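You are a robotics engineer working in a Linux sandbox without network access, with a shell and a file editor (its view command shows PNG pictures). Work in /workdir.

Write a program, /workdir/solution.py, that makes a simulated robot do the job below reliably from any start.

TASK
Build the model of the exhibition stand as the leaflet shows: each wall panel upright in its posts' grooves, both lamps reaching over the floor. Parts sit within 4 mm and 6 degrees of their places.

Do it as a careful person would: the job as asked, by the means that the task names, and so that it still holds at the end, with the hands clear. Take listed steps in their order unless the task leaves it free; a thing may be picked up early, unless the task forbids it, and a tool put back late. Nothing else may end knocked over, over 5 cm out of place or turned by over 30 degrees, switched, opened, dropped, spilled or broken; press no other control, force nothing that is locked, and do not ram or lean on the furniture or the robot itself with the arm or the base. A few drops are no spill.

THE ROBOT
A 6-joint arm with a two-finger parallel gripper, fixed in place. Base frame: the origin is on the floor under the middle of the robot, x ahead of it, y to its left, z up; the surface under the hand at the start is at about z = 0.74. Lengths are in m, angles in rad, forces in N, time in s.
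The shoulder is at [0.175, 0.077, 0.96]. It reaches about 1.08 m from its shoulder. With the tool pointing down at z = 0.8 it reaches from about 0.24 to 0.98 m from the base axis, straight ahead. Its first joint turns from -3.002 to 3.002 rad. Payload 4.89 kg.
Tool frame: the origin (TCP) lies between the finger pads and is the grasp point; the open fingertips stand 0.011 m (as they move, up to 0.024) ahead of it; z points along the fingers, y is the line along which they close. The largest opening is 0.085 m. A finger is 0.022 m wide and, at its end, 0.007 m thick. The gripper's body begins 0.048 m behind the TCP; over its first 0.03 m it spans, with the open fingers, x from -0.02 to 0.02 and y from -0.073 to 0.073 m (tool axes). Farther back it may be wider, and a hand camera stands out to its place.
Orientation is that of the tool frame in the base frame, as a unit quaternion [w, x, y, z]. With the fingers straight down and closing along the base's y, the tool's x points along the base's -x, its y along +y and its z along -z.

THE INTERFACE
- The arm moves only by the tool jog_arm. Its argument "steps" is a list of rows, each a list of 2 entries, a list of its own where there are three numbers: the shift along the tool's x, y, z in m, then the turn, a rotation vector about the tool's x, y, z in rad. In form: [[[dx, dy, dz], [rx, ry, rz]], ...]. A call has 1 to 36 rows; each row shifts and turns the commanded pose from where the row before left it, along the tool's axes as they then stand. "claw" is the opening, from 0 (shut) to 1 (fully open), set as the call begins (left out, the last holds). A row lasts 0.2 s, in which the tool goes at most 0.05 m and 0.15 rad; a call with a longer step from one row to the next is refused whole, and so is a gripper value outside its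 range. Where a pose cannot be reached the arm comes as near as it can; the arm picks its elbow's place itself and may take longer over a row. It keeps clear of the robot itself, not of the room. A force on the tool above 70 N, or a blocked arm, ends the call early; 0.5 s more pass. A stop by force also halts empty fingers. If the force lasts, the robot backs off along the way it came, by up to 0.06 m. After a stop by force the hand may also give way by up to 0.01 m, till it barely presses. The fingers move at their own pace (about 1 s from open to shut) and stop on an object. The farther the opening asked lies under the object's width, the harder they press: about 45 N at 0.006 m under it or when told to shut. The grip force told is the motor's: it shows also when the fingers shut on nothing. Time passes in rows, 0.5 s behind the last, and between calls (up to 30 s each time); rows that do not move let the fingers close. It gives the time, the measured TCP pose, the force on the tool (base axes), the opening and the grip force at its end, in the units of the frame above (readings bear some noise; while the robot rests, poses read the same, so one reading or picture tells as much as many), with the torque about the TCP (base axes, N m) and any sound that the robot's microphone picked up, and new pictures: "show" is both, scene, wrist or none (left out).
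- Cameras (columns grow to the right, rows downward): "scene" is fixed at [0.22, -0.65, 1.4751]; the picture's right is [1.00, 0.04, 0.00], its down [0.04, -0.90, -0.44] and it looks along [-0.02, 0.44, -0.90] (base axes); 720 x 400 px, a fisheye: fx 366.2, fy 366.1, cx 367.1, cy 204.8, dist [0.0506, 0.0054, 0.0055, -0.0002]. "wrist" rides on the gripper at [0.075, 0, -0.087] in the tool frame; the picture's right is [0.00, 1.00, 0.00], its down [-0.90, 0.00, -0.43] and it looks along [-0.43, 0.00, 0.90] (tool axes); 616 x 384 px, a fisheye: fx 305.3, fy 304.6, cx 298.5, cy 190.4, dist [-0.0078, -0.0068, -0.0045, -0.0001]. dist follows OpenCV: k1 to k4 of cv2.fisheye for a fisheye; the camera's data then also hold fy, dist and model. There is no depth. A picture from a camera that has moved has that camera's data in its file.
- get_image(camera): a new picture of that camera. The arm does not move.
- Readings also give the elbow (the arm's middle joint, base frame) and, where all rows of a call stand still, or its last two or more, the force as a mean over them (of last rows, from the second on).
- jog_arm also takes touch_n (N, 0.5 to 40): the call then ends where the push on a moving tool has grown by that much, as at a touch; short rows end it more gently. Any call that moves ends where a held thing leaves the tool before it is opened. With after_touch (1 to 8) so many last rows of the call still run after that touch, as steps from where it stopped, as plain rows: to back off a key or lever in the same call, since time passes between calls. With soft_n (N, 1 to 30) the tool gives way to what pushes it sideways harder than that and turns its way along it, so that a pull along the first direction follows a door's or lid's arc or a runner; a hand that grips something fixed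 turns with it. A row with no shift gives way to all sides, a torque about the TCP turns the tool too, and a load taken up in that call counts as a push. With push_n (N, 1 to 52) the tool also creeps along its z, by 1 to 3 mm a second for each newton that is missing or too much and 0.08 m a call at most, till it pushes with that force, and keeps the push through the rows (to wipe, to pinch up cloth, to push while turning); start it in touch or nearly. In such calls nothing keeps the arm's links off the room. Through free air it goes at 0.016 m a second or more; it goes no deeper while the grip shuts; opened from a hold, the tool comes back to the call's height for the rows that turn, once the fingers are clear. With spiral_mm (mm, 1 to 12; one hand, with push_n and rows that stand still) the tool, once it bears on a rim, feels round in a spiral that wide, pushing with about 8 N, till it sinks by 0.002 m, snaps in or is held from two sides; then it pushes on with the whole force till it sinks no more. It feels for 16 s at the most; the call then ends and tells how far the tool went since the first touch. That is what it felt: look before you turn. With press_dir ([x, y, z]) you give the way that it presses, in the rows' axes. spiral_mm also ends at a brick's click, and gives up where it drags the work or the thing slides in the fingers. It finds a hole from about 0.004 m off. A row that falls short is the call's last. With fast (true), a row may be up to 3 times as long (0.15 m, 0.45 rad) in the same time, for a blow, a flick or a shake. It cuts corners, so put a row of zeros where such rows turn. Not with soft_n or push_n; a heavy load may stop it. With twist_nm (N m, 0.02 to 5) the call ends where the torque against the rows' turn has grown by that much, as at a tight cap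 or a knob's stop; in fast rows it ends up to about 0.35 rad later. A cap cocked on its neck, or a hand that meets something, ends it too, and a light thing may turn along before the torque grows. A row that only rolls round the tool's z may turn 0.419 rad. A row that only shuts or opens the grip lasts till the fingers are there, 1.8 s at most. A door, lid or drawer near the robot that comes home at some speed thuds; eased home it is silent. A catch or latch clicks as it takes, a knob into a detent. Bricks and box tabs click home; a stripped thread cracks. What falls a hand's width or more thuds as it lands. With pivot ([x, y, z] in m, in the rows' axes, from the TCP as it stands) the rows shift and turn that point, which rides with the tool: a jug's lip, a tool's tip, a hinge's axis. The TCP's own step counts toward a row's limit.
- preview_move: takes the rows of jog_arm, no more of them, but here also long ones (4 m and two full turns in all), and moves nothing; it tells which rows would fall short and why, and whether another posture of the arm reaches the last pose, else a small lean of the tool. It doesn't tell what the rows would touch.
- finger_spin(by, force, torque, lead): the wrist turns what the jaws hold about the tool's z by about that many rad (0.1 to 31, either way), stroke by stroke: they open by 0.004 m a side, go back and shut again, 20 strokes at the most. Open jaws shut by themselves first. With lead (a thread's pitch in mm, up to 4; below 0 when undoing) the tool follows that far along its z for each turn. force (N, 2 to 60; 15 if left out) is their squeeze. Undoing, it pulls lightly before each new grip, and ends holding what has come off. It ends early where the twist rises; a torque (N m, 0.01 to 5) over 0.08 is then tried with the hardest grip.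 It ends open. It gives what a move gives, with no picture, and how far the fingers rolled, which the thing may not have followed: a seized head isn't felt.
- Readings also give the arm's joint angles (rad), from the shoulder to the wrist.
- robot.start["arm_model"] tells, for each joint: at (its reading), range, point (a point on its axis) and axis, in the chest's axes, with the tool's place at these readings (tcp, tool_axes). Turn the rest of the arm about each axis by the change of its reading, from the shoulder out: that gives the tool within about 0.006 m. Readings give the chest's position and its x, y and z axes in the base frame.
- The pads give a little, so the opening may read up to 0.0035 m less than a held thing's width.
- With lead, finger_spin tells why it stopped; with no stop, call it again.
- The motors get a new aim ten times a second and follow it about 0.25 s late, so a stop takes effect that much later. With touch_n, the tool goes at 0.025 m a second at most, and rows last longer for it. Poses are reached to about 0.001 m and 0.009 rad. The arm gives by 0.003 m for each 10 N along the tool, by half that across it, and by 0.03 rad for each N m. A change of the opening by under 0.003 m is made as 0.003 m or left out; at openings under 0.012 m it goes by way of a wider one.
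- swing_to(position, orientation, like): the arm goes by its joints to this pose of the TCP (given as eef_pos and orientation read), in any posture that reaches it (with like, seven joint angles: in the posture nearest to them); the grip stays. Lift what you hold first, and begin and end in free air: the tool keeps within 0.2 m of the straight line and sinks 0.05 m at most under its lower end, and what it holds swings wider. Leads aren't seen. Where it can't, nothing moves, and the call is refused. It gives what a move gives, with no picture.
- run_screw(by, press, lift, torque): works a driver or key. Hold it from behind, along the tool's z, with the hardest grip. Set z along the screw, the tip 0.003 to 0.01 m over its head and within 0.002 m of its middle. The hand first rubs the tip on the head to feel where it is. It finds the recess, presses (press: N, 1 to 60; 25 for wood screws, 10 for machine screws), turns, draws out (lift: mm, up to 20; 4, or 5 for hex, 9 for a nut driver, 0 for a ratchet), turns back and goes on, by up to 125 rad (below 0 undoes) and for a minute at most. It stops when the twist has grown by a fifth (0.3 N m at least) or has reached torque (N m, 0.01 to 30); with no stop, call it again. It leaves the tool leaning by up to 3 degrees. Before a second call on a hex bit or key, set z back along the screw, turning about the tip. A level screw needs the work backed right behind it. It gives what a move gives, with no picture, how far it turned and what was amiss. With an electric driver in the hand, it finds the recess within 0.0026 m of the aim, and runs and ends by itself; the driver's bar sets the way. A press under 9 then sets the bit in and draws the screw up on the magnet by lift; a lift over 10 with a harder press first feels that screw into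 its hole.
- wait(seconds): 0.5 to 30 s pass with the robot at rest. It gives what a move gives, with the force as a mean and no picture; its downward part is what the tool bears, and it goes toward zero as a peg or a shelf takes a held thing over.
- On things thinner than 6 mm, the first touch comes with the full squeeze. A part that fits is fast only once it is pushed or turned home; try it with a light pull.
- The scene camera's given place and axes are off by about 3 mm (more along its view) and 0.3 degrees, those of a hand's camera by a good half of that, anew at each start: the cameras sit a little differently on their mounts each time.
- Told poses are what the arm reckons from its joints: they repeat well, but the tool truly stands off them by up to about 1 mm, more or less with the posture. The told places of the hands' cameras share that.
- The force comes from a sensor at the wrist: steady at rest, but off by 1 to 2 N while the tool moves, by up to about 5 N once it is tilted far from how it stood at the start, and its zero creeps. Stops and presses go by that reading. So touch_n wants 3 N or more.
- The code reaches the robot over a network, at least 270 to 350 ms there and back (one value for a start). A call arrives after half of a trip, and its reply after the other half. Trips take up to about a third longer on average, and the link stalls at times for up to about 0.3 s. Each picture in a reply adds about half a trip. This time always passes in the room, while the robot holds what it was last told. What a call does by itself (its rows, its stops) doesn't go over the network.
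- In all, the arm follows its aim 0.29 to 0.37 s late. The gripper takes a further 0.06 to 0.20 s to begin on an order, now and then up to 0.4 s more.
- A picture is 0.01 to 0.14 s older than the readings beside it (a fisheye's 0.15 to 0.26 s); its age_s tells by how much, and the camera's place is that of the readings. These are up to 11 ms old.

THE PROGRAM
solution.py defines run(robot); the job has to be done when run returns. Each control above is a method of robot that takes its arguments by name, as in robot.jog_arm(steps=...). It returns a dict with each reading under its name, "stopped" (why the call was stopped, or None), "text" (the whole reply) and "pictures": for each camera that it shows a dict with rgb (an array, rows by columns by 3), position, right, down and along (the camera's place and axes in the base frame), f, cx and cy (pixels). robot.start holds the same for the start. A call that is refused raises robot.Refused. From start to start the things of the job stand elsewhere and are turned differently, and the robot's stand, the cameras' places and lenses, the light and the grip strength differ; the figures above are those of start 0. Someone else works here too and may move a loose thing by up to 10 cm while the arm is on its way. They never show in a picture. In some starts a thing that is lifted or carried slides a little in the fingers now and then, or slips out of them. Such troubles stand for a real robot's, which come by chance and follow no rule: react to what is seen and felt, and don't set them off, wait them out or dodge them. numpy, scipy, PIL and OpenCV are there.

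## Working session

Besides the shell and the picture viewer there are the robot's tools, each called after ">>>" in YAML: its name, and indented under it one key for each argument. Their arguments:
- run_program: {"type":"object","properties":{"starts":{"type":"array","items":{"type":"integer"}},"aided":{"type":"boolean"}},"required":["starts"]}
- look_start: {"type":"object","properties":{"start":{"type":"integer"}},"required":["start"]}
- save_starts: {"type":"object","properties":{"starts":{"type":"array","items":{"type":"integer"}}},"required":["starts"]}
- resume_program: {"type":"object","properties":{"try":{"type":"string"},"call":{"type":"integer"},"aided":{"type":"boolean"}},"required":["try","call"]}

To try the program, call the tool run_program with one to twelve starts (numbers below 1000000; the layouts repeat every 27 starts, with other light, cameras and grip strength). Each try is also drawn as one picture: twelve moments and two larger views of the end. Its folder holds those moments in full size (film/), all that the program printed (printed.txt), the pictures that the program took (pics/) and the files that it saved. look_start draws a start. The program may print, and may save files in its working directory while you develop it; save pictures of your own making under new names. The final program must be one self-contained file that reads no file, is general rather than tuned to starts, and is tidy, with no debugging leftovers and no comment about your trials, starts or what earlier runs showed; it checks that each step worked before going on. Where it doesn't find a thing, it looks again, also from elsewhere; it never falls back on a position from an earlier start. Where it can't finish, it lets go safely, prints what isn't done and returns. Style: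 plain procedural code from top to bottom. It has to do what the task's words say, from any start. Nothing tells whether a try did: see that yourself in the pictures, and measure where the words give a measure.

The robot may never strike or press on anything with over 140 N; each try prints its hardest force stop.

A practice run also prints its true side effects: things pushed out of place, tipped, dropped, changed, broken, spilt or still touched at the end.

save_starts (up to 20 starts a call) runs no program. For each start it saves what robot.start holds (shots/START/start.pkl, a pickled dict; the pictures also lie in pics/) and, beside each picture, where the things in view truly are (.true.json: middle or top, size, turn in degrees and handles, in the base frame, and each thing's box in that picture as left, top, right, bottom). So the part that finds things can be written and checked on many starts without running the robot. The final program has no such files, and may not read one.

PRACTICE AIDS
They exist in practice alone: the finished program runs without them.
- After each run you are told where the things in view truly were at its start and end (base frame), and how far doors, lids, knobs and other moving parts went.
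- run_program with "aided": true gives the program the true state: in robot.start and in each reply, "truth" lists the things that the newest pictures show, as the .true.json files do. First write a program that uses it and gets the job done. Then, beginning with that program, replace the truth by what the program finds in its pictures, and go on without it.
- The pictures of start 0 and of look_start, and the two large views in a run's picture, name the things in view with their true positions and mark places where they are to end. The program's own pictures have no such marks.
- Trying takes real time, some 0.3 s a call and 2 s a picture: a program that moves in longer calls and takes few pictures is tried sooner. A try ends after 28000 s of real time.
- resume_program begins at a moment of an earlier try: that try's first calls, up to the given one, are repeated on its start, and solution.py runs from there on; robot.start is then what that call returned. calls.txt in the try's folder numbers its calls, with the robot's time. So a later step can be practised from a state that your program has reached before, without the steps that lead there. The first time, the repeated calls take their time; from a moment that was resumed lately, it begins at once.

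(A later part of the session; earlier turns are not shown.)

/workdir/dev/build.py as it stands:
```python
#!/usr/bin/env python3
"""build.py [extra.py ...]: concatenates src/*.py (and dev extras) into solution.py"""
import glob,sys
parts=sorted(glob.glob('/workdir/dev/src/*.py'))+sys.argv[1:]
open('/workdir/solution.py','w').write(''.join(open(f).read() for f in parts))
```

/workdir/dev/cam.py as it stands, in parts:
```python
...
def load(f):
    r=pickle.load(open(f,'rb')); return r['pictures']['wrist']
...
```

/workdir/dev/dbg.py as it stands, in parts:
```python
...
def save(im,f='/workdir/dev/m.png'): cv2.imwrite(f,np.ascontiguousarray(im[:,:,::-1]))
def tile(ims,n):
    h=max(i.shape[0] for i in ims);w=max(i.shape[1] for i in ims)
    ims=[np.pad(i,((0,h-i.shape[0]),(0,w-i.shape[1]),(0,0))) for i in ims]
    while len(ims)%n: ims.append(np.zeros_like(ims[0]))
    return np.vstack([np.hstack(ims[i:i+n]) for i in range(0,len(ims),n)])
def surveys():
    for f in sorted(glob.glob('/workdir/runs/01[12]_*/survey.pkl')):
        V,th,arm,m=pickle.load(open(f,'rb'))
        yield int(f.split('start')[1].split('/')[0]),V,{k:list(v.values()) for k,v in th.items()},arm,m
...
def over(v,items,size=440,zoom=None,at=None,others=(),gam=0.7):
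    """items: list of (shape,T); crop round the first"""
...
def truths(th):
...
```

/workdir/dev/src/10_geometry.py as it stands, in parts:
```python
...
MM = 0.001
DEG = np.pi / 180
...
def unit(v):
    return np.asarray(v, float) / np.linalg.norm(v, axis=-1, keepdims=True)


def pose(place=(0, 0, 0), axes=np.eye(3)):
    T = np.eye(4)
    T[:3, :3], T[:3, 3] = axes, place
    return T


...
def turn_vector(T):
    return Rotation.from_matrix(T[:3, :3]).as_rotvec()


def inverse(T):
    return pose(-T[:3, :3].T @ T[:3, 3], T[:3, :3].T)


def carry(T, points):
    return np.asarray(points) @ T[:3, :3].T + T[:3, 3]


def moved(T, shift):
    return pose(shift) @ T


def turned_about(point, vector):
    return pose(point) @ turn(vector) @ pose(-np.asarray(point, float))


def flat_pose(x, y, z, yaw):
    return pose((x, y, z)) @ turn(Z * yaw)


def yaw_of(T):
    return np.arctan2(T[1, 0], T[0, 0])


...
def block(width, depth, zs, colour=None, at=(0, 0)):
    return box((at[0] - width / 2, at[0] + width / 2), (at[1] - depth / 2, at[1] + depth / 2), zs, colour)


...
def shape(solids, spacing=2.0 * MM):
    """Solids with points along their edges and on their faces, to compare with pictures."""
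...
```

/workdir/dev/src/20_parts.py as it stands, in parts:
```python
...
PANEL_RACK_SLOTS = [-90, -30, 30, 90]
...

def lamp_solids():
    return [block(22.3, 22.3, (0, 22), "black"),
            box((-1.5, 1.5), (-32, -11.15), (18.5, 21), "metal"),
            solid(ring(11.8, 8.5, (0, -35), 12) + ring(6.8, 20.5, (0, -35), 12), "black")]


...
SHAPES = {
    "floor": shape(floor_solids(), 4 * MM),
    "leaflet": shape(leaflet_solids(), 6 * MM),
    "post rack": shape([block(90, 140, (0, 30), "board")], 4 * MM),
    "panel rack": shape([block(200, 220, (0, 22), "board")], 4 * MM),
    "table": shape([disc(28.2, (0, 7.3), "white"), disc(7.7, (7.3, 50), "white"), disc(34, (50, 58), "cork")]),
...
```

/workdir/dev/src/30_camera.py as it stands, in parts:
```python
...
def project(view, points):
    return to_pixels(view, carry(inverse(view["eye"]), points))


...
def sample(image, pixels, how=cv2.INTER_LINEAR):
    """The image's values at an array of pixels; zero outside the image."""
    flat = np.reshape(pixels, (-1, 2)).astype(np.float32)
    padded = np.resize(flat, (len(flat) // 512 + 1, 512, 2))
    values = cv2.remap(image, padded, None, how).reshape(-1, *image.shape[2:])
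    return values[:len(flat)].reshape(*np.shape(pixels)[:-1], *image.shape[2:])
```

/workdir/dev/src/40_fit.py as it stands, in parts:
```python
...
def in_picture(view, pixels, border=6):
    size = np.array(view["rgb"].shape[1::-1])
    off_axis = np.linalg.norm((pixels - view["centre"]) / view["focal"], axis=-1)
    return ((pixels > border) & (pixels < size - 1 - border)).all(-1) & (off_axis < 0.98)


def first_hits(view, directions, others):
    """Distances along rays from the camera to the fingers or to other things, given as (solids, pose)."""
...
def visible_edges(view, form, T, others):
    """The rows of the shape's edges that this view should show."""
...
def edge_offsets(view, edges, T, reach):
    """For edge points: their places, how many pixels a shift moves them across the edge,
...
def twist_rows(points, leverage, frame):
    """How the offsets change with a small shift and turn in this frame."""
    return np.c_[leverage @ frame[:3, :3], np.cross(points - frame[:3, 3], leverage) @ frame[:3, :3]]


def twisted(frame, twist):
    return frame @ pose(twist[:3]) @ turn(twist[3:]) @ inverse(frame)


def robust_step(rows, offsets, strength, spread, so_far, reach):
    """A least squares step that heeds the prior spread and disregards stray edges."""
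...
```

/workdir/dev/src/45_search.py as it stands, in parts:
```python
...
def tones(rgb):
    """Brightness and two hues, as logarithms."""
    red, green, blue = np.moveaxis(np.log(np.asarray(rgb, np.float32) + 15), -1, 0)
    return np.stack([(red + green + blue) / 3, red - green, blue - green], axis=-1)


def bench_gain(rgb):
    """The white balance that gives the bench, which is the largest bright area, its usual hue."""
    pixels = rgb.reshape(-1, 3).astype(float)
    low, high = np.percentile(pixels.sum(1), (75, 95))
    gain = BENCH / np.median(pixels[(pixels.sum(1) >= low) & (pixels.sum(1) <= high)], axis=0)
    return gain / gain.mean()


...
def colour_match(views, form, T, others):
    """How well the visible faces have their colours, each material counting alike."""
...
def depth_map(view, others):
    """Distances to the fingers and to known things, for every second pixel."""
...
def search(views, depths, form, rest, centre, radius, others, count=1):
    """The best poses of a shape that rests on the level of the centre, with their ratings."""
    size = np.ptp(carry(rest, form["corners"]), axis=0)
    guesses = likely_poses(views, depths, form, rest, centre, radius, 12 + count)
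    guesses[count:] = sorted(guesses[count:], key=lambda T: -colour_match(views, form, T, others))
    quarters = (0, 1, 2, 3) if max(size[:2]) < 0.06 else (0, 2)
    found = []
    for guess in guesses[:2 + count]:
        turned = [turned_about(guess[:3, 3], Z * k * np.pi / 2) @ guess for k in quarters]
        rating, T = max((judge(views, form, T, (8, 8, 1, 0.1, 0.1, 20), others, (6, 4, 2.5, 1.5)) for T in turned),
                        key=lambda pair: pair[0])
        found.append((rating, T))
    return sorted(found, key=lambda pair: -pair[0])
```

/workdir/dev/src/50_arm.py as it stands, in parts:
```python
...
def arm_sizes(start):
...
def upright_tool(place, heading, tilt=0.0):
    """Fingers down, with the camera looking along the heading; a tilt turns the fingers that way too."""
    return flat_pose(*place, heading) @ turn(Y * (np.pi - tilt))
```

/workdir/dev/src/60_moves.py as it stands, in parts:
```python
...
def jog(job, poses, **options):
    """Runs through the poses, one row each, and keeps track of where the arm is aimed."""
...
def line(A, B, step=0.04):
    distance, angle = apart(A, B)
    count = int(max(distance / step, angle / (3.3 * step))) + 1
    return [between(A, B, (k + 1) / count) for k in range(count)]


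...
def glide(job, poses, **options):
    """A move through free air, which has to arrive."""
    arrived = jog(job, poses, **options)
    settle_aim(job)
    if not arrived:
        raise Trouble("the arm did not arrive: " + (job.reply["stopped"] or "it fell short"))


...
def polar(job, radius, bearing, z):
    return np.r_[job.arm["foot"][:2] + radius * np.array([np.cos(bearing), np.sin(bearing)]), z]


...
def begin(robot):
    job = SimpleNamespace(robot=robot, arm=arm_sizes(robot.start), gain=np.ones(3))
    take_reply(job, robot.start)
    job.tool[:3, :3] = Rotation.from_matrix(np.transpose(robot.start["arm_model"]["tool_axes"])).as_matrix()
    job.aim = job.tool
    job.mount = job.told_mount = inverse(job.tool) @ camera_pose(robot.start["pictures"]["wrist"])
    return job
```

```bash
cd /workdir; cat dev/dbg.py dev/lay.py dev/t6.py dev/t8.py; ls runs
```

```text
import numpy as np, cv2, pickle, glob, sys
np.set_printoptions(suppress=True,linewidth=180,precision=4)
for f in sorted(glob.glob('/workdir/dev/src/*.py')): exec(compile(open(f).read(),f,'exec'))
def save(im,f='/workdir/dev/m.png'): cv2.imwrite(f,np.ascontiguousarray(im[:,:,::-1]))
def tile(ims,n):
    h=max(i.shape[0] for i in ims);w=max(i.shape[1] for i in ims)
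    ims=[np.pad(i,((0,h-i.shape[0]),(0,w-i.shape[1]),(0,0))) for i in ims]
    while len(ims)%n: ims.append(np.zeros_like(ims[0]))
    return np.vstack([np.hstack(ims[i:i+n]) for i in range(0,len(ims),n)])
def surveys():
    for f in sorted(glob.glob('/workdir/runs/01[12]_*/survey.pkl')):
        V,th,arm,m=pickle.load(open(f,'rb'))
        yield int(f.split('start')[1].split('/')[0]),V,{k:list(v.values()) for k,v in th.items()},arm,m
def TP(t): return flat_pose(t['centre'][0],t['centre'][1],t['foot_top_z'][0],t['yaw']*DEG)
def ortho(v,F,z,w=1.3,h=0.9,res=0.002,img=None):
    xs=np.arange(-w/2,w/2,res); ys=np.arange(h/2,-h/2,-res)
    P=np.stack([*np.meshgrid(xs,ys),np.zeros((len(ys),len(xs)))],-1); P=carry(F,P); P[...,2]=z
    return sample(v['rgb'] if img is None else img,project(v,P))
def over(v,items,size=440,zoom=None,at=None,others=(),gam=0.7):
    """items: list of (shape,T); crop round the first"""
    ps=[project(v,carry(T,visible_edges(v,f,T,others)[:,0])) for f,T in items]
    p=ps[0]
    if len(p)==0 and at is None: return np.zeros((size,size,3),np.uint8)
    if at is not None: mid=project(v,carry(items[0][1],np.array(at)*MM)); z=zoom
    else: mid=(p.min(0)+p.max(0))/2; z=zoom or size/((p.max(0)-p.min(0)).max()+12)
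    M=np.array([[z,0,size/2-z*mid[0]],[0,z,size/2-z*mid[1]]])
    im=cv2.warpAffine(v['rgb'],M,(size,size),flags=cv2.INTER_CUBIC)
    im=(255*(im/255)**gam).astype(np.uint8)
    for k,p in enumerate(ps):
        for q in p@M[:,:2].T+M[:,2]: cv2.circle(im,(int(round(q[0])),int(round(q[1]))),1 if z>2.5 else 0,[(255,0,0),(0,255,0),(0,0,255)][k%3],-1)
    return im
def oldview(f,opening=0.085):
    r=pickle.load(open(f'/workdir/runs/{f}.pkl','rb')); c=r['pictures']['wrist']
    st=pickle.load(open('/workdir/shots/0/start.pkl','rb')); T0=pose(st['eef_pos'],Rotation.from_matrix(np.transpose(st['arm_model']['tool_axes'])).as_matrix())
    told=inverse(T0)@camera_pose(st['pictures']['wrist']); x=np.load('/workdir/dev/cal0.npy')
    C=camera_pose(c)
    return dict(rgb=c['rgb'],tool=C@inverse(told),eye=C@pose(x[4:7])@turn(x[7:10]),opening=opening,focal=np.array([c['f'],c['fy']]),centre=np.array([c['cx'],c['cy']]),lens=np.r_[c['dist'][::-1],1.0])
def show(T): return f"{(T[:3,3]*1000).round(2)} yaw {yaw_of(T)/DEG:.2f} tilt {(T[:2,2]/DEG).round(2)}"
KIND={'model floor':'floor','grooved post':'post','white wall panel':'white panel','orange wall panel':'orange panel','teal wall panel':'teal panel','purple wall panel':'purple panel','model counter':'counter','model plinth':'plinth','model tower':'tower','model table':'table','fascia beam':'beam','model lamp':'lamp'}
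def truths(th):
    out=[]
    for k,ts in th.items():
        for t in ts:
            T=TP(t)
            if k=='model lamp': T=T@pose((0,.0148,0))
            if 'panel' in k: T=T@pose((0,0,.06))@turn(X*0.035*0)@pose((0,0,-.06))
            out.append((KIND[k],T))
    return out
from dbg import *
import json
def layout(s):
    st=pickle.load(open(f'/workdir/shots/{s}/start.pkl','rb'))
    th={}
    for f in glob.glob(f'/workdir/shots/{s}/pics/*.true.json'):
        for t in json.load(open(f))['things']:
            th.setdefault(t['name'],{})[tuple(t['centre'])]=t
    return st,{k:list(v.values()) for k,v in th.items()}
def TP(t): return flat_pose(t['centre'][0],t['centre'][1],t['foot_top_z'][0],t['yaw']*DEG)
from dbg import *
def calib(V,F,lens):
    f=SHAPES['floor']; n=len(V)
    sp=np.r_[[.01]*3,[.001]*2,.05,[.003]*3,[.006]*3,np.array([.01,3,3,.01])*lens+1e-9,np.tile([.0006]*3+[.0008]*3,n)]
    x=np.zeros(len(sp)); W=[dict(v) for v in V]; F0=F
    for reach in (8,5,3,2,1.5,1.5):
        R=[];O=[];S=[]
        for i,(v,w) in enumerate(zip(V,W)):
            e=visible_edges(w,f,F,[])
            if len(e)<5: continue
            P,L,o,s=edge_offsets(w,e,F,reach); r=np.zeros((len(e),len(sp)))
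            r[:,:6]=twist_rows(P,L,pose(F[:3,3])); r[:,6:12]=-twist_rows(P,L,w['eye']); r[:,16+6*i:22+6*i]=-twist_rows(P,L,w['tool'])
            p=project(w,P); nn=unit(project(w,P+unit(L)*1e-5)-p); 
            t=project(w,P+(e[:,1]@F[:3,:3].T)*1e-5)-p; n0=unit(t)[:,::-1]*(1,-1)
            d=p-w['centre']; r[:,12]=(d*n0).sum(1); r[:,13:15]=n0; r[:,15]=(d*n0).sum(1)*(d**2).sum(1)/305**2
            R.append(r);O.append(o);S.append(s)
        R,O,S=map(np.concatenate,(R,O,S)); st,cov=robust_step(R,O,S,sp,x,reach); x+=st
        F=twisted(pose(F0[:3,3]),x[:6])@F0
        for i,(v,w) in enumerate(zip(V,W)):
            j=x[16+6*i:22+6*i]
            w['eye']=twisted(v['tool'],j)@v['eye']@pose(x[6:9])@turn(x[9:12]); w['focal']=v['focal']*(1+x[12]); w['centre']=v['centre']+x[13:15]; w['lens']=v['lens']+[0,0,0,x[15],0]
    print('  floor',(x[:3]*1e3).round(1),'cam',(x[6:9]*1e3).round(1),(x[9:12]/DEG).round(2),'lens',x[12:16].round(4),'res',np.median(abs(O-R@st)).round(3))
    J=x[16:].reshape(-1,6); print('     jit',(J[:,:3].std(0)*1e3).round(2),(J[:,3:].std(0)*1e3).round(2))
    return W,F
if __name__=='__main__':
  for s,V,th,arm,m in surveys():
    F=TP(th['model floor'][0]); print(s)
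    calib(V,F,0); calib(V,F,1)
from t6 import *
import time
def fmt(R,L,k):
    o=[]
    for r,T in R:
        d=min([(apart(T,U)[0],((yaw_of(T)-yaw_of(U))/DEG+180)%360-180) for a,U in L if a==k] or [(9,0)])
        o.append(f'{r*100:.0f}'+('' if d[0]==9 else '*' if d[0]<0.009 else f'/{d[0]*1e3:.0f}'))
    return k[:5]+' '+' '.join(o)
for s,V,th,arm,m in surveys():
    if len(sys.argv)>1 and s%2!=int(sys.argv[1]): continue
    L=truths(th); F=L[0][1]; P=np.mean([T[:3,3] for k,T in L if k=='post'],0); B=flat_pose(P[0],P[1],0.74,th['grooved post'][0]['yaw']*DEG); L+=[('post rack',B),('panel rack',B@pose((-.575,-.0645,0)))]; v=V[0]; g=bench_gain(v['rgb']); t=time.time()
    for w in V: w['gain']=g
    c=v['eye'][:3,3]+v['eye'][:3,2]*0.55; c[2]=0.74
    out=[fmt(search([v],[depth_map(v,[])],SHAPES['floor'],np.eye(4),c,0.6,[]),L,'floor')]
    V,F=calib(V,F,0); V=V[-8:]
    f=SHAPES['floor']; P=carry(F,f['faces'][(f['colours']=='slate')&(f['faces'][:,1,2]>.5),0]); p=project(V[1],P); g2=PALETTE['slate']/np.median(sample(V[1]['rgb'],p[in_picture(V[1],p)]),0)
    oth=[(f['solids'],F)]; c=F[:3,3]
    for k,n,dz in (('leaflet',1,0),('post rack',1,0),('panel rack',1,0),('beam',1,0),('counter',1,0),('tower',1,0),('table',1,0),('plinth',1,0),('lamp',2,0)):
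        D=[depth_map(v,oth) for v in V]
        R=search(V,D,SHAPES[k],np.eye(4),c+Z*dz,0.62,oth,n); out.append(fmt(R,L,k))
        oth+=[(SHAPES[k]['solids'],T) for r,T in R[:n]]
        if k=='post rack': oth+=[(SHAPES['post']['solids'],R[0][1]@pose((x*MM,y*MM,.004))) for x,y in POST_RACK_HOLES]
    print(s,' | '.join(out),round(time.time()-t))
003_start5
004_start0
005_start0
006_start0
007_start10
008_start10
009_start0
010_start0
011_start108
011_start114
011_start124
011_start133
012_start110
012_start112
012_start117
012_start118
012_start121
012_start125
012_start131
012_start132
013_start112
013_start131
```

```bash
cd /workdir; ls shots | tr '\n' ' '; ls pics | head; cat shots/0/pics/*wrist*.true.json | head -c 2500
```

```text
0 1 10 11 12 13 14 15 16 17 18 19 2 20 21 22 23 24 25 26 3 4 5 6 7 8 9 {"time_s": 0.0, "things": [{"name": "model floor", "centre": [0.42, -0.409, 0.754], "size": [0.32, 0.23, 0.028], "yaw": -149.0, "tilt": 0, "foot_top_z": [0.74, 0.768], "box": [50, -33, 326, 275]}, {"name": "grooved post", "centre": [0.237, -0.562, 0.821], "size": [0.016, 0.016, 0.154], "yaw": -135.0, "tilt": 0, "foot_top_z": [0.744, 0.898], "box": [-22, -34, 87, 72]}, {"name": "grooved post", "centre": [0.202, -0.597, 0.821], "size": [0.016, 0.016, 0.154], "yaw": -135.0, "tilt": 0, "foot_top_z": [0.744, 0.898], "box": [-15, -42, 70, 48]}, {"name": "grooved post", "centre": [0.272, -0.597, 0.821], "size": [0.016, 0.016, 0.154], "yaw": -135.0, "tilt": 0, "foot_top_z": [0.744, 0.898], "box": [-27, 16, 60, 95]}, {"name": "grooved post", "centre": [0.237, -0.633, 0.821], "size": [0.016, 0.016, 0.154], "yaw": -135.0, "tilt": 0, "foot_top_z": [0.744, 0.898], "box": [-22, 4, 44, 72]}, {"name": "grooved post", "centre": [0.308, -0.633, 0.821], "size": [0.016, 0.016, 0.154],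 "yaw": -135.0, "tilt": 0, "foot_top_z": [0.744, 0.898], "box": [-31, 63, 40, 116]}, {"name": "grooved post", "centre": [0.272, -0.668, 0.821], "size": [0.016, 0.016, 0.154], "yaw": -135.0, "tilt": 0, "foot_top_z": [0.744, 0.898], "box": [-27, 54, 23, 95]}, {"name": "white wall panel", "centre": [0.553, -0.1, 0.804], "size": [0.083, 0.003, 0.12], "yaw": -135.0, "tilt": 2, "foot_top_z": [0.744, 0.864], "box": [400, 221, 414, 236]}, {"name": "orange wall panel", "centre": [0.595, -0.143, 0.804], "size": [0.083, 0.003, 0.12], "yaw": -135.0, "tilt": 2, "foot_top_z": [0.744, 0.864], "box": [361, 247, 425, 340]}, {"name": "teal wall panel", "centre": [0.638, -0.185, 0.804], "size": [0.083, 0.003, 0.12], "yaw": -135.0, "tilt": 2, "foot_top_z": [0.744, 0.864], "box": [330, 272, 385, 360]}, {"name": "purple wall panel", "centre": [0.678, -0.225, 0.804], "size": [0.175, 0.003, 0.12], "yaw": -135.0, "tilt": 2, "foot_top_z": [0.744, 0.864], "box": [276, 277, 370, 368]}, {"name": "model counter", "centre": [0.052, -0.652, 0.766], "size": [0.064, 0.028, 0.053], "yaw": 25.0, "tilt": 0, "foot_top_z": [0.74, 0.793], "box": [20, -85, 70, -33]}, {"name": "model plinth", "centre": [0.391, -0.717, 0.765], "size": [0.022, 0.022, 0.051], "yaw": 29.0, "tilt": 0, "foot_top_z": [0.74, 0.791], "box": [-2, 128, 28, 158]}, {"name": "model tower", "centre": [0.181, -0.492, 0.778], "size": [0.028, 0.028, 0.076], "yaw": 121.0, "tilt": 0, "foot_top_z": [0.74, 0.816], "box": [49, -78, 146, 9]}, {"name": "model table", "centre": [
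```

View /workdir/start0/pics/000_scene.png

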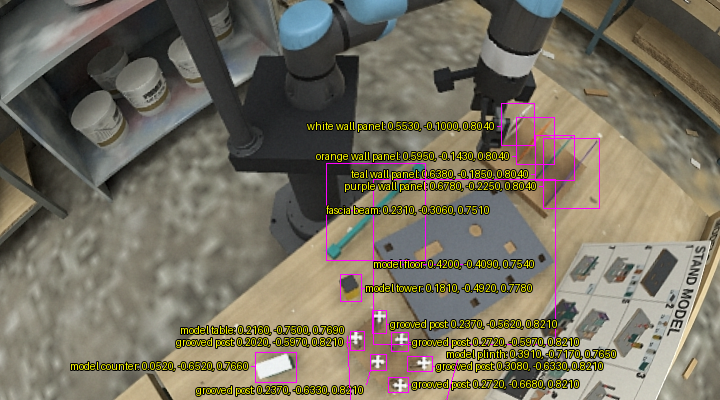

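```bash
cd /workdir/dev; python3 - <<'E'
from dbg import *
st=pickle.load(open('/workdir/shots/0/start.pkl','rb'))
print(st.keys()); print(arm_sizes(st))
import re
for f in glob.glob('/workdir/runs/00[3-9]*/printed.txt'):
    t=open(f).read()
    if 'preview' in t or 'short' in t: print(f, t[:1200])
E
```

```text
dict_keys(['stopped', 'text', 'time_s', 'eef_pos', 'orientation', 'contact_force', 'ft_torque', 'grip_width', 'finger_force', 'joint angles', 'elbow', 'chest position', 'chest axes', 'pictures', 'arm_model'])
{'foot': array([0.06, 0.  , 0.96]), 'upper': np.float64(0.4249658130382864), 'fore': np.float64(0.39201956388527637), 'side': np.float64(0.13397031), 'wrist': np.float64(0.10001260393778778), 'hand': np.float64(0.24211147000000002), 'range': array([[-2.9671,  2.9671],
       [-1.6581,  1.9548],
       [ 0.0349,  2.8623],
       [-1.1519,  4.7648],
       [-2.9671,  2.9671],
       [-3.0543,  3.0543]])}
/workdir/runs/004_start0/printed.txt /workdir/runs/004_start0 True 2
['Refused', 'start']
move [ 0.4077 -0.4077  1.1143] err [ 0.2 -0.3  0.3] [ 0.0027 -0.0007 -0.0005] None 2.1 [-1.121, 0.056, 0.0, 1.59, 1.662, 1.562, -0.337]
time_s: 2.1
eef_pos: [0.4079, -0.408, 1.1146]
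orientation: [0.008, 0.383, 0.924, -0.002]
contact_force: [0.2, -0.1, -0.2]
ft_torque: [0.01, 0.02, 0.0]
grip_width: 0.0853
finger_force: 0.0
joint angles: [-1.121, 0.056, 0.0, 1.59, 1.662, 1.562, -0.337]
elbow: [0.0771, -0.018, 1.3839]
joints allow a turn about the tool's z of: [3.316, -2.618]
chest position: [0.0, -0.0001, 0.96]
chest axes: [[1.0, 0.0, 0.0], [0.0, 1.0, 0.0], [0.0, 0.0, 1.0]]
taken dict_keys(['stopped', 'text', 'taken', 'truth', 'pictures', 'tool'])
move [ 0.4671 -0.4671  1.0188] err [ 0.  -0.  -0.1] [-0.0025  0.0084 -0.0004] None 4.6 [-1.148, 0.127, 0.0, 2.018, 2.695, 1.379, -0.312]
move [ 0.3964 -0.5378  1.0188] err [-0.2  0.5 -0.5] [-0.0009 -0.0012  0.0031] None 6.8 [-1.342, 0.159, 0.0, 1.974, 2.644, 1.272, -0.48]
move [ 0.4357 -0.4357  0.9392] err [ 0.1 -0.2  0.4] [-0.0011 -0.0049  0.0006] None 9.9 [-1.047, 0.504, 0.0, 1.408, 1.485, 1.679, -0.241]
move [ 0.2377 -0.6337  1.0392] err [-0.3  0.3 -0.6] [ 0.0023 -0.0058 -0.0028] None 
```

```bash
cd /workdir/dev; cat > src/47_calibrate.py <<'E'


# ---------------------------------------------------------------- the camera's true place on the hand

def calibrate(views, floor):
    """Fits the floor, the camera's mount and a small error of each tool pose to views of the floor.
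    Sets the views' eyes right, and gives the floor's pose and the mount's correction."""
    spread = np.r_[[10 * MM] * 2, 2 * MM, [0.001] * 2, 0.05, [2.5 * MM] * 2, 4 * MM, [0.006] * 3,
                   np.tile([0.6 * MM] * 3 + [0.0008] * 3, len(views))]
    twists = np.zeros((2 + len(views), 6))
    first, eyes = floor, [view["eye"] for view in views]
    for reach in (8, 5, 3, 2, 1.5, 1.5):
        found = []
        for k, view in enumerate(views):
            edges = visible_edges(view, SHAPES["floor"], floor, [])
            points, leverage, offsets, strength = edge_offsets(view, edges, floor, reach)
            rows = np.zeros((len(edges), *twists.shape))
            rows[:, 0] = twist_rows(points, leverage, pose(floor[:3, 3]))
            rows[:, 1] = -twist_rows(points, leverage, view["eye"])
            rows[:, 2 + k] = -twist_rows(points, leverage, view["tool"])
            found.append((rows.reshape(-1, twists.size), offsets, strength))
        step, _ = robust_step(*map(np.concatenate, zip(*found)), spread, twists.ravel(), reach)
        twists += step.reshape(-1, 6)
        floor = twisted(pose(first[:3, 3]), twists[0]) @ first
        correction = twisted(np.eye(4), twists[1])
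        for view, eye, twist in zip(views, eyes, twists[2:]):
            view["eye"] = twisted(view["tool"], twist) @ eye @ correction
    return floor, correction
E
sed -i 's/quarters = (0, 1, 2, 3) if max(size\[:2\]) < 0.06 else (0, 2)/quarters = (0, 1, 2, 3) if max(size[:2]) < max(0.06, 1.2 * min(size[:2])) else (0, 2)/' src/45_search.py
cat > t10.py <<'E'
from dbg import *
import time
out=[]
for s,V,th,arm,m in surveys():
    L=truths(th); F=L[0][1]; g=bench_gain(V[0]['rgb'])
    for w in V: w['gain']=g
    F,c=calibrate(V,F); V=V[-8:]
    for w in V: w.pop('slopes',None)
    out.append((s,V,L,F,th))
pickle.dump(out,open('/tmp/sv.pkl','wb'))
E
python3 t10.py; cat > t11.py <<'E'
from dbg import *
import time
ims=[]
for s,V,L,F,th in pickle.load(open('/tmp/sv.pkl','rb')):
    t=time.time()
    oth=[(SHAPES['floor']['solids'],F)]; D=[depth_map(v,oth) for v in V]
    P=np.mean([T[:3,3] for k,T in L if k=='post'],0); B=flat_pose(P[0],P[1],0.74,th['grooved post'][0]['yaw']*DEG)
    R=search(V,D,SHAPES['leaflet'],np.eye(4),F[:3,3],0.5,oth,4)
    print(s,[(round(r,2),(inverse(B)@T)[:2,3].round(2).tolist(),round(yaw_of(inverse(B)@T)/DEG)) for r,T in R[:3]],end=' ')
    R=search(V,D,SHAPES['panel rack'],np.eye(4),F[:3,3],0.62,oth,1)
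    print([(round(r,2),(inverse(B)@T)[:2,3].round(4).tolist(),round(yaw_of(inverse(B)@T)/DEG)) for r,T in R[:1]],round(time.time()-t))
E
python3 t11.py | sed 's/np.float64//g'
```

```text
108 [((0.58), [-0.28, 0.17], 6), ((0.18), [-0.32, 0.29], 20), ((0.16), [-0.18, 0.26], 67)] [((0.45), [-0.5734, -0.0717], 0)] 4
114 [((0.61), [-0.16, 0.17], -2), ((0.24), [-0.17, 0.29], -2), ((0.15), [-0.94, -0.05], -89)] [((0.44), [-0.5844, -0.0748], -90)] 3
124 [((0.51), [-0.22, 0.14], 1), ((0.15), [-0.13, 0.28], 88), ((0.14), [-0.25, 0.26], 16)] [((0.4), [-0.5846, -0.0761], -90)] 3
133 [((0.63), [-0.31, 0.18], -7), ((0.17), [-0.3, 0.3], 2), ((0.14), [0.2, -0.43], -147)] [((0.41), [-0.5859, -0.0751], -90)] 3
110 [((0.68), [-0.33, 0.16], -4), ((0.2), [-0.34, 0.28], 18), ((0.13), [-0.12, 0.2], 86)] [((0.47), [-0.5841, -0.0734], -90)] 3
112 [((0.63), [-0.34, 0.18], 4), ((0.26), [-0.35, 0.3], 4), ((0.14), [-0.92, -0.09], -92)] [((0.47), [-0.5829, -0.0751], -90)] 3
117 [((0.67), [-0.33, 0.18], -3), ((0.18), [-0.64, -0.28], 180), ((0.17), [-0.68, -0.28], 180)] [((0.43), [-0.5843, -0.074], -90)] 3
118 [((0.52), [-0.25, 0.2], 5), ((0.22), [-0.28, 0.32], 8), ((0.11), [-0.15, 0.25], 54)] [((0.43), [-0.5852, -0.0749], -90)] 3
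121 [((0.56), [-0.27, 0.17], -5), ((0.18), [-0.28, 0.29], 3), ((0.12), [-0.06, 0.24], 83)] [((0.48), [-0.5837, -0.074], -90)] 4
125 [((0.41), [-0.24, 0.19], 3), ((0.17), [-0.27, 0.29], 36), ((0.12), [-0.06, 0.27], 77)] [((0.47), [-0.5874, -0.0756], -90)] 4
131 [((0.6), [-0.2, 0.17], 14), ((0.15), [-0.24, 0.29], 30), ((0.13), [-0.37, 0.3], -104)] [((0.46), [-0.5853, -0.0738], -90)] 4
132 [((0.51), [-0.29, 0.15], 2), ((0.17), [-0.32, 0.3], 25), ((0.15), [-0.18, 0.27], 70)] [((0.39), [-0.5829, -0.0742], -90)] 4
```

```bash
cd /workdir/dev; cat > t12.py <<'E'
from dbg import *
ims=[]
for s,V,L,F,th in pickle.load(open('/tmp/sv.pkl','rb'))[4:6]:
    P=np.mean([T[:3,3] for k,T in L if k=='post'],0); B=flat_pose(P[0],P[1],0.74,th['grooved post'][0]['yaw']*DEG)
    R=B@pose((-.5755,-.0645,0))
    print([(k,(inverse(R)@T)[:3,3].round(4)) for k,T in L if 'panel' in k])
    W=sorted(V,key=lambda v:-len(visible_edges(v,SHAPES['panel rack'],R,[])))
    for v in W[:3]: ims.append(over(v,[(SHAPES['panel rack'],R)],size=440))
save(tile(ims,3))
E
python3 t12.py
```

```text
[('white panel', array([ 0.0006, -0.0885,  0.004 ])), ('orange panel', array([ 0.0006, -0.0291,  0.004 ])), ('teal panel', array([0.0006, 0.0317, 0.004 ])), ('purple panel', array([-0.0001,  0.0876,  0.004 ]))]
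[('white panel', array([ 0.0013, -0.0887,  0.004 ])), ('orange panel', array([ 0.0006, -0.0286,  0.004 ])), ('teal panel', array([0.0006, 0.0308, 0.004 ])), ('purple panel', array([0.0006, 0.0874, 0.004 ]))]
```

View /workdir/dev/m.png

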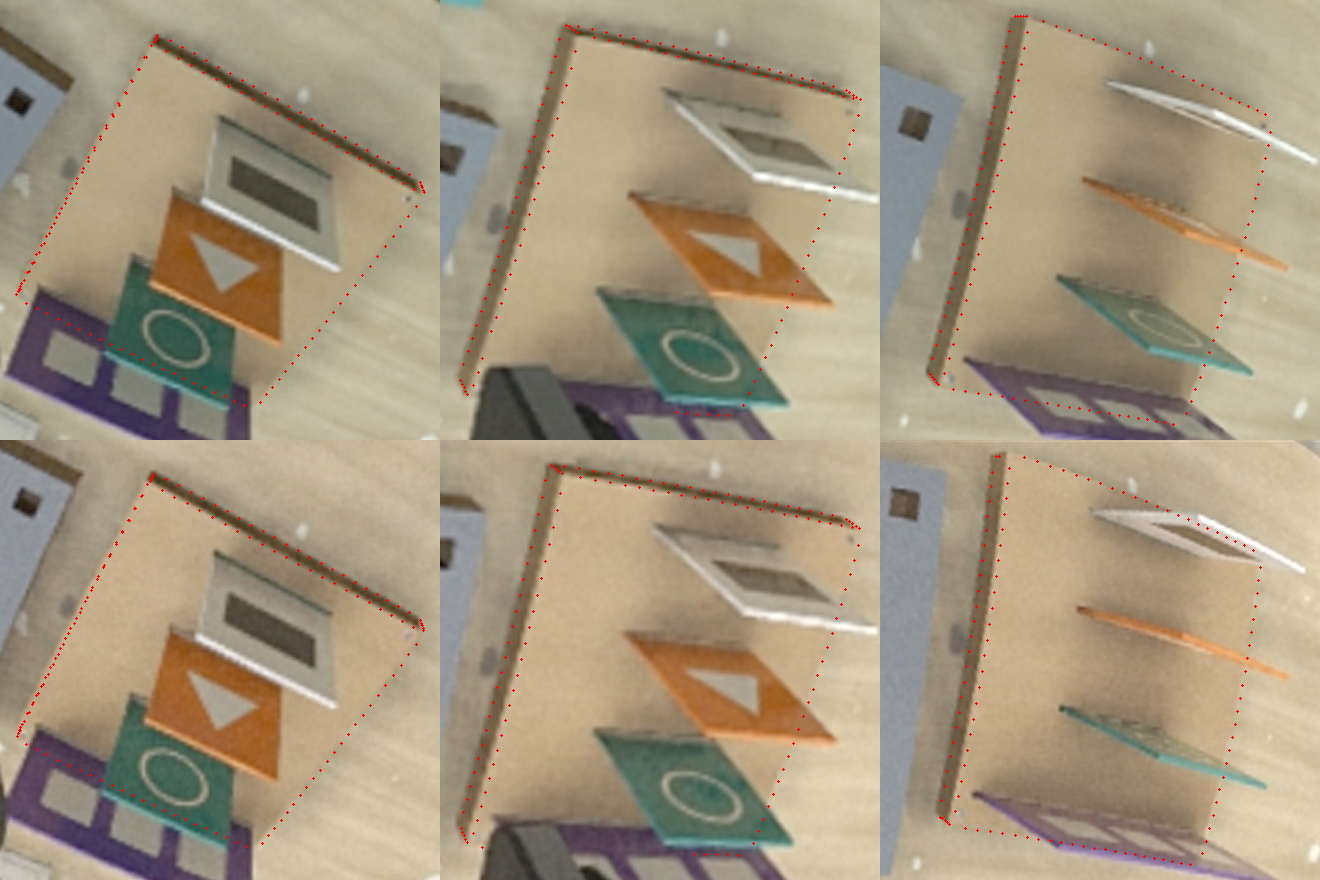

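```bash
cd /workdir/dev; python3 - <<'E'
import re
p='src/20_parts.py'; s=open(p).read()
s=s.replace('''    "panel rack": shape([block(200, 220, (0, 22), "board")], 4 * MM),''','''    "panel rack": shape(panel_rack_solids(), 4 * MM),''')
s=s.replace('''def lamp_solids():''','''def panel_rack_solids():
    slots = [block(84, 4, (22, 22.04), None, (0, y)) for y in PANEL_RACK_SLOTS]
    return [block(200, 220, (0, 22), "board")] + slots


def lamp_solids():''')
open(p,'w').write(s)
E
cat > t11.py <<'E'
from dbg import *
import time
PAN=['white panel','orange panel','teal panel','purple panel']
for s,V,L,F,th in pickle.load(open('/tmp/sv.pkl','rb')):
    t=time.time()
    oth=[(SHAPES['floor']['solids'],F)]; D=[depth_map(v,oth) for v in V]
    P=np.mean([T[:3,3] for k,T in L if k=='post'],0); B=flat_pose(P[0],P[1],0.74,th['grooved post'][0]['yaw']*DEG)
    R=search(V,D,SHAPES['panel rack'],np.eye(4),F[:3,3],0.62,oth,1)
    print(s,[(round(r,2),(inverse(B)@T)[:2,3].round(4).tolist(),round(yaw_of(inverse(B)@T)/DEG)) for r,T in R[:1]],round(time.time()-t))
    R=R[0][1]; oth.append((SHAPES['panel rack']['solids'],R))
    slots=[R@pose((0,y*MM,.004)) for y in PANEL_RACK_SLOTS]
    M=np.zeros((4,4))
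    for j,S in enumerate(slots):
        o=oth+[(SHAPES['white panel']['solids'],U) for U in slots if U is not S]
        for i,k in enumerate(PAN): M[i,j]=colour_match(V,SHAPES[k],S,o)
    print((M*100).astype(int).tolist(),round(time.time()-t))
E
python3 t11.py | sed 's/np.float64//g'
```

```text
108 [((0.43), [-0.5735, -0.0636], 0)] 1
[[41, 4, 1, 11], [0, 26, 0, 0], [0, 0, 21, 0], [0, 0, 0, 19]] 2
114 [((0.36), [-0.574, -0.0651], 0)] 1
[[35, 6, 1, 10], [0, 22, 1, 0], [0, 0, 26, 0], [0, 0, 1, 15]] 2
124 [((0.22), [-0.585, -0.0761], 90)] 1
[[2, 3, 6, 8], [1, 13, 6, 0], [0, 1, 0, 0], [0, 0, 0, 0]] 2
133 [((0.42), [-0.5753, -0.0658], 0)] 1
[[40, 4, 1, 12], [0, 27, 1, 0], [0, 0, 24, 0], [0, 0, 0, 17]] 2
110 [((0.42), [-0.5738, -0.0637], 0)] 2
[[30, 4, 1, 10], [0, 27, 1, 0], [0, 0, 25, 0], [0, 0, 0, 14]] 2
112 [((0.42), [-0.5727, -0.0655], 0)] 1
[[39, 5, 2, 10], [0, 34, 0, 0], [0, 0, 34, 0], [0, 0, 0, 19]] 2
117 [((0.41), [-0.5742, -0.0647], 0)] 2
[[36, 4, 1, 11], [0, 25, 0, 0], [0, 0, 19, 0], [0, 0, 0, 15]] 2
118 [((0.38), [-0.5751, -0.0654], 0)] 2
[[41, 3, 1, 10], [0, 23, 0, 0], [0, 0, 28, 0], [0, 0, 1, 16]] 2
121 [((0.26), [-0.5841, -0.0741], -90)] 2
[[8, 2, 1, 0], [0, 11, 20, 2], [0, 0, 5, 1], [0, 0, 1, 0]] 2
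125 [((0.42), [-0.5773, -0.066], 0)] 1
[[48, 5, 2, 12], [0, 31, 0, 0], [0, 0, 30, 0], [0, 0, 1, 17]] 2
131 [((0.43), [-0.5752, -0.0639], 0)] 1
[[43, 4, 2, 10], [0, 21, 0, 0], [0, 0, 20, 0], [0, 0, 0, 16]] 2
132 [((0.37), [-0.5727, -0.0643], 0)] 2
[[44, 4, 1, 11], [0, 25, 2, 0], [0, 0, 24, 0], [0, 0, 0, 15]] 2
```

```bash
cd /workdir/dev; cat > t13.py <<'E'
from dbg import *
acc={}
for s,V,L,F,th in pickle.load(open('/tmp/sv.pkl','rb')):
    for k,T in L:
        f=SHAPES[k]; oth=[(SHAPES[a]['solids'],U) for a,U in L if U is not T]
        faces,colours=f['faces'][:400],f['colours'][:400]
        P,N=carry(T,faces[:,0]),faces[:,1]@T[:3,:3].T
        for v in V:
            sight=P-v['eye'][:3,3]; px=project(v,P)
            sh=in_picture(v,px)&((unit(sight)*N).sum(1)<-0.4)
            sh&=first_hits(v,unit(sight),[(f['solids'],T)]+oth)>np.linalg.norm(sight,axis=1)
            t=tones(sample(v['rgb'],px)*v['gain'])
            for c in set(colours[sh]):
                m=sh&(colours==c)&(N[:,2]<0.4)
                if m.sum()>15: acc.setdefault((k,c),[]).append(np.median(t[m],0))
for (k,c),a in acc.items():
    a=np.array(a); w=tones(np.multiply(PALETTE[c],SHADE)); print(k,c,len(a),'med',np.median(a,0).round(2),'sd',a.std(0).round(2),'want',w.round(2),'top',tones(PALETTE[c]).round(2),'lee',(0.04+0.2*abs(w-tones(BENCH)))[1:].round(2))
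E
python3 t13.py
```

```text
post metal 316 med [ 4.73  0.12 -0.25] sd [0.09 0.02 0.02] want [ 4.95  0.05 -0.15] top [ 5.5   0.   -0.03] lee [0.04 0.05]
white panel white 15 med [ 4.87  0.06 -0.17] sd [0.08 0.01 0.01] want [ 4.96  0.05 -0.14] top [ 5.51 -0.01 -0.01] lee [0.05 0.05]
orange panel orange 22 med [ 4.35  0.56 -0.71] sd [0.08 0.08 0.11] want [ 4.44  0.49 -0.6 ] top [ 4.94  0.46 -0.56] lee [0.12 0.12]
teal panel green 30 med [ 4.25 -0.35 -0.19] sd [0.09 0.08 0.02] want [ 4.3  -0.38 -0.17] top [ 4.8  -0.47 -0.06] lee [0.13 0.05]
purple panel purple 45 med [4.53 0.16 0.04] sd [0.1  0.02 0.09] want [4.44 0.25 0.31] top [4.95 0.21 0.47] lee [0.07 0.14]
counter green 35 med [ 4.26 -0.42 -0.15] sd [0.1  0.12 0.02] want [ 4.3  -0.38 -0.17] top [ 4.8  -0.47 -0.06] lee [0.13 0.05]
plinth white 46 med [ 4.96  0.05 -0.16] sd [0.18 0.02 0.03] want [ 4.96  0.05 -0.14] top [ 5.51 -0.01 -0.01] lee [0.05 0.05]
table white 21 med [ 4.94  0.04 -0.11] sd [0.09 0.03 0.05] want [ 4.96  0.05 -0.14] top [ 5.51 -0.01 -0.01] lee [0.05 0.05]
table cork 12 med [ 4.73  0.21 -0.34] sd [0.16 0.02 0.05] want [ 4.66  0.2  -0.35] top [ 5.19  0.15 -0.25] lee [0.06 0.07]
tower yellow 28 med [ 4.58  0.21 -1.07] sd [0.17 0.03 0.25] want [ 4.56  0.19 -0.96] top [ 5.07  0.15 -0.94] lee [0.06 0.19]
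lamp black 14 med [ 4.32  0.06 -0.16] sd [0.24 0.02 0.03] want [ 4.11  0.03 -0.12] top [ 4.58 -0.02 -0.01] lee [0.05 0.06]
beam teal 1 med [ 4.4  -0.32 -0.13] sd [0. 0. 0.] want [ 4.43 -0.48 -0.15] top [ 4.94 -0.57 -0.04] lee [0.15 0.05]
```

```bash
cd /workdir/dev; cat > x_q.py <<'E'

def run(robot):
    np.set_printoptions(suppress=True, linewidth=200)
    job = begin(robot)
    T0 = upright_tool((0.45, -0.35, 1.0), -0.6, 0.2)
    glide(job, line(job.aim, T0))
    def rep(tag):
        print(tag, ((job.aim[:3,3]-T0[:3,3])*1e3).round(2), ((job.tool[:3,3]-T0[:3,3])*1e3).round(2), (turn_vector(job.aim@inverse(T0))/DEG).round(2), (turn_vector(job.tool@inverse(T0))/DEG).round(2))
    rep('0')
    for k in range(1, 13):
        jog(job, [moved(T0, X*k*0.25*MM)]); rep('x')
    for k in range(1, 9):
        jog(job, [moved(T0, X*3*MM - Z*k*0.5*MM)]); rep('z')
    for k in range(1, 11):
        jog(job, [turned_about(T0[:3,3], Z*k*0.15*DEG)@T0]); rep('rz')
    for k in range(1, 11):
        jog(job, [turned_about(T0[:3,3], X*k*0.15*DEG)@T0]); rep('rx')
    for k in range(4):
        jog(job, [job.aim]); rep('same')
    for k in range(3):
        jog(job, [moved(T0, Z*0.01), T0]); rep('back')
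    for b in (-1.5, -1.9):
        S = inverse(job.aim) @ upright_tool(polar(job, 0.7, b, 1.0), b)
        r = robot.preview_move(steps=[[S[:3,3].tolist(), turn_vector(S).tolist()]])
        print(r)
E
python3 build.py x_q.py
```

```text
(no output)
```

>>> run_program:
  starts: [0]
  aided: true

```text
start 0: the program ran to its end; ended at 60 s after 50 calls; force stops 0; side effects: none; picture: runs/014_start0/film.png
truly, at the start (base frame, m): model floor middle [0.42, -0.409, 0.754], turned -149.0 degrees; grooved post middle [0.237, -0.562, 0.821], turned -135.0 degrees; grooved post middle [0.202, -0.597, 0.821], turned -135.0 degrees; grooved post middle [0.272, -0.597, 0.821], turned -135.0 degrees; grooved post middle [0.237, -0.633, 0.821], turned -135.0 degrees; grooved post middle [0.308, -0.633, 0.821], turned -135.0 degrees; grooved post middle [0.272, -0.668, 0.821], turned -135.0 degrees; white wall panel middle [0.553, -0.1, 0.804], turned -135.0 degrees; orange wall panel middle [0.595, -0.143, 0.804], turned -135.0 degrees; teal wall panel middle [0.638, -0.185, 0.804], turned -135.0 degrees; purple wall panel middle [0.678, -0.225, 0.804], turned -135.0 degrees; model counter middle [0.052, -0.652, 0.766], turned 25.0 degrees; model plinth middle [0.391, -0.717, 0.765], turned 29.0 degrees; model tower middle [0.181, -0.492, 0.778], turned 121.0 degrees; model table middle [0.216, -0.75, 0.769], turned 48.0 degrees; fascia beam middle [0.231, -0.306, 0.751], turned -131.0 degrees
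truly, at the end (base frame, m): model floor middle [0.42, -0.409, 0.754], turned -149.0 degrees; grooved post middle [0.237, -0.562, 0.821], turned -135.0 degrees; grooved post middle [0.202, -0.597, 0.821], turned -135.0 degrees; grooved post middle [0.272, -0.597, 0.821], turned -135.0 degrees; grooved post middle [0.237, -0.633, 0.821], turned -135.0 degrees; grooved post middle [0.308, -0.633, 0.821], turned -135.0 degrees; grooved post middle [0.272, -0.668, 0.821], turned -135.0 degrees; white wall panel middle [0.553, -0.1, 0.804], turned -135.0 degrees; orange wall panel middle [0.595, -0.143, 0.804], turned -135.0 degrees; teal wall panel middle [0.638, -0.185, 0.804], turned -135.0 degrees; purple wall panel middle [0.678, -0.225, 0.804], turned -135.0 degrees; model counter middle [0.052, -0.652, 0.766], turned 25.0 degrees; model plinth middle [0.391, -0.717, 0.765], turned 29.0 degrees; model tower middle [0.181, -0.492, 0.778], turned 121.0 degrees; model table middle [0.216, -0.75, 0.769], turned 48.0 degrees; fascia beam middle [0.231, -0.306, 0.751], turned -131.0 degrees
 no clear posture reaches the last pose from here; it does with the tool turned by [0.175, 0.489, 0.0] rad about the base axes)", 'truth': [{'name': 'model floor', 'centre': [0.42, -0.409, 0.754], 'size': [0.32, 0.23, 0.028], 'yaw': -149.0, 'tilt': 0, 'foot_top_z': [0.74, 0.768]}, {'name': 'grooved post', 'centre': [0.237, -0.562, 0.821], 'size': [0.016, 0.016, 0.154], 'yaw': -135.0, 'tilt': 0, 'foot_top_z': [0.744, 0.898]}, {'name': 'grooved post', 'centre': [0.202, -0.597, 0.821], 'size': [0.016, 0.016, 0.154], 'yaw': -135.0, 'tilt': 0, 'foot_top_z': [0.744, 0.898]}, {'name': 'grooved post', 'centre': [0.272, -0.597, 0.821], 'size': [0.016, 0.016, 0.154], 'yaw': -135.0, 'tilt': 0,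 'foot_top_z': [0.744, 0.898]}, {'name': 'grooved post', 'centre': [0.237, -0.633, 0.821], 'size': [0.016, 0.016, 0.154], 'yaw': -135.0, 'tilt': 0, 'foot_top_z': [0.744, 0.898]}, {'name': 'grooved post', 'centre': [0.308, -0.633, 0.821], 'size': [0.016, 0.016, 0.154], 'yaw': -135.0, 'tilt': 0, 'foot_top_z': [0.744, 0.898]}, {'name': 'grooved post', 'centre': [0.272, -0.668, 0.821], 'size': [0.016, 0.016, 0.154], 'yaw': -135.0, 'tilt': 0, 'foot_top_z': [0.744, 0.898]}, {'name': 'white wall panel', 'centre': [0.553, -0.1, 0.804], 'size': [0.083, 0.003, 0.12], 'yaw': -135.0, 'tilt': 2, 'foot_top_z': [0.744, 0.864]}, {'name': 'orange wall panel', 'centre': [0.595, -0.143, 0.804], 'size': [0.083, 0.003, 0.12], 'yaw': -135.0, 'tilt': 2, 'foot_top_z': [0.744, 0.864]}, {'name': 'teal wall panel', 'centre': [0.638, -0.185, 0.804], 'size': [0.083, 0.003, 0.12], 'yaw': -135.0, 'tilt': 2, 'foot_top_z': [0.744, 0.864]}, {'name': 'purple wall panel', 'centre': [0.678, -0.225, 0.804], 'size': [0.175, 0.003, 0.12], 'yaw': -135.0, 'tilt': 2, 'foot_top_z': [0.744, 0.864]}, {'name': 'model counter', 'centre': [0.052, -0.652, 0.766], 'size': [0.064, 0.028, 0.053], 'yaw': 25.0, 'tilt': 0, 'foot_top_z': [0.74, 0.793]}, {'name': 'model plinth', 'centre': [0.391, -0.717, 0.765], 'size': [0.022, 0.022, 0.051], 'yaw': 29.0, 'tilt': 0, 'foot_top_z': [0.74, 0.791]}, {'name': 'model tower', 'centre': [0.181, -0.492, 0.778], 'size': [0.028, 0.028, 0.076], 'yaw': 121.0, 'tilt': 0, 'foot_top_z': [0.74, 0.816]}, {'name': 'model table', 'centre': [0.216, -0.75, 0.769], 'size': [0.034, 0.034, 0.058], 'yaw': 48.0, 'tilt': 0, 'foot_top_z': [0.74, 0.798]}, {'name': 'fascia beam', 'centre': [0.231, -0.306, 0.751], 'size': [0.299, 0.023, 0.022], 'yaw': -131.0, 'tilt': 0, 'foot_top_z': [0.74, 0.762]}], 'pictures':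 {}}
```

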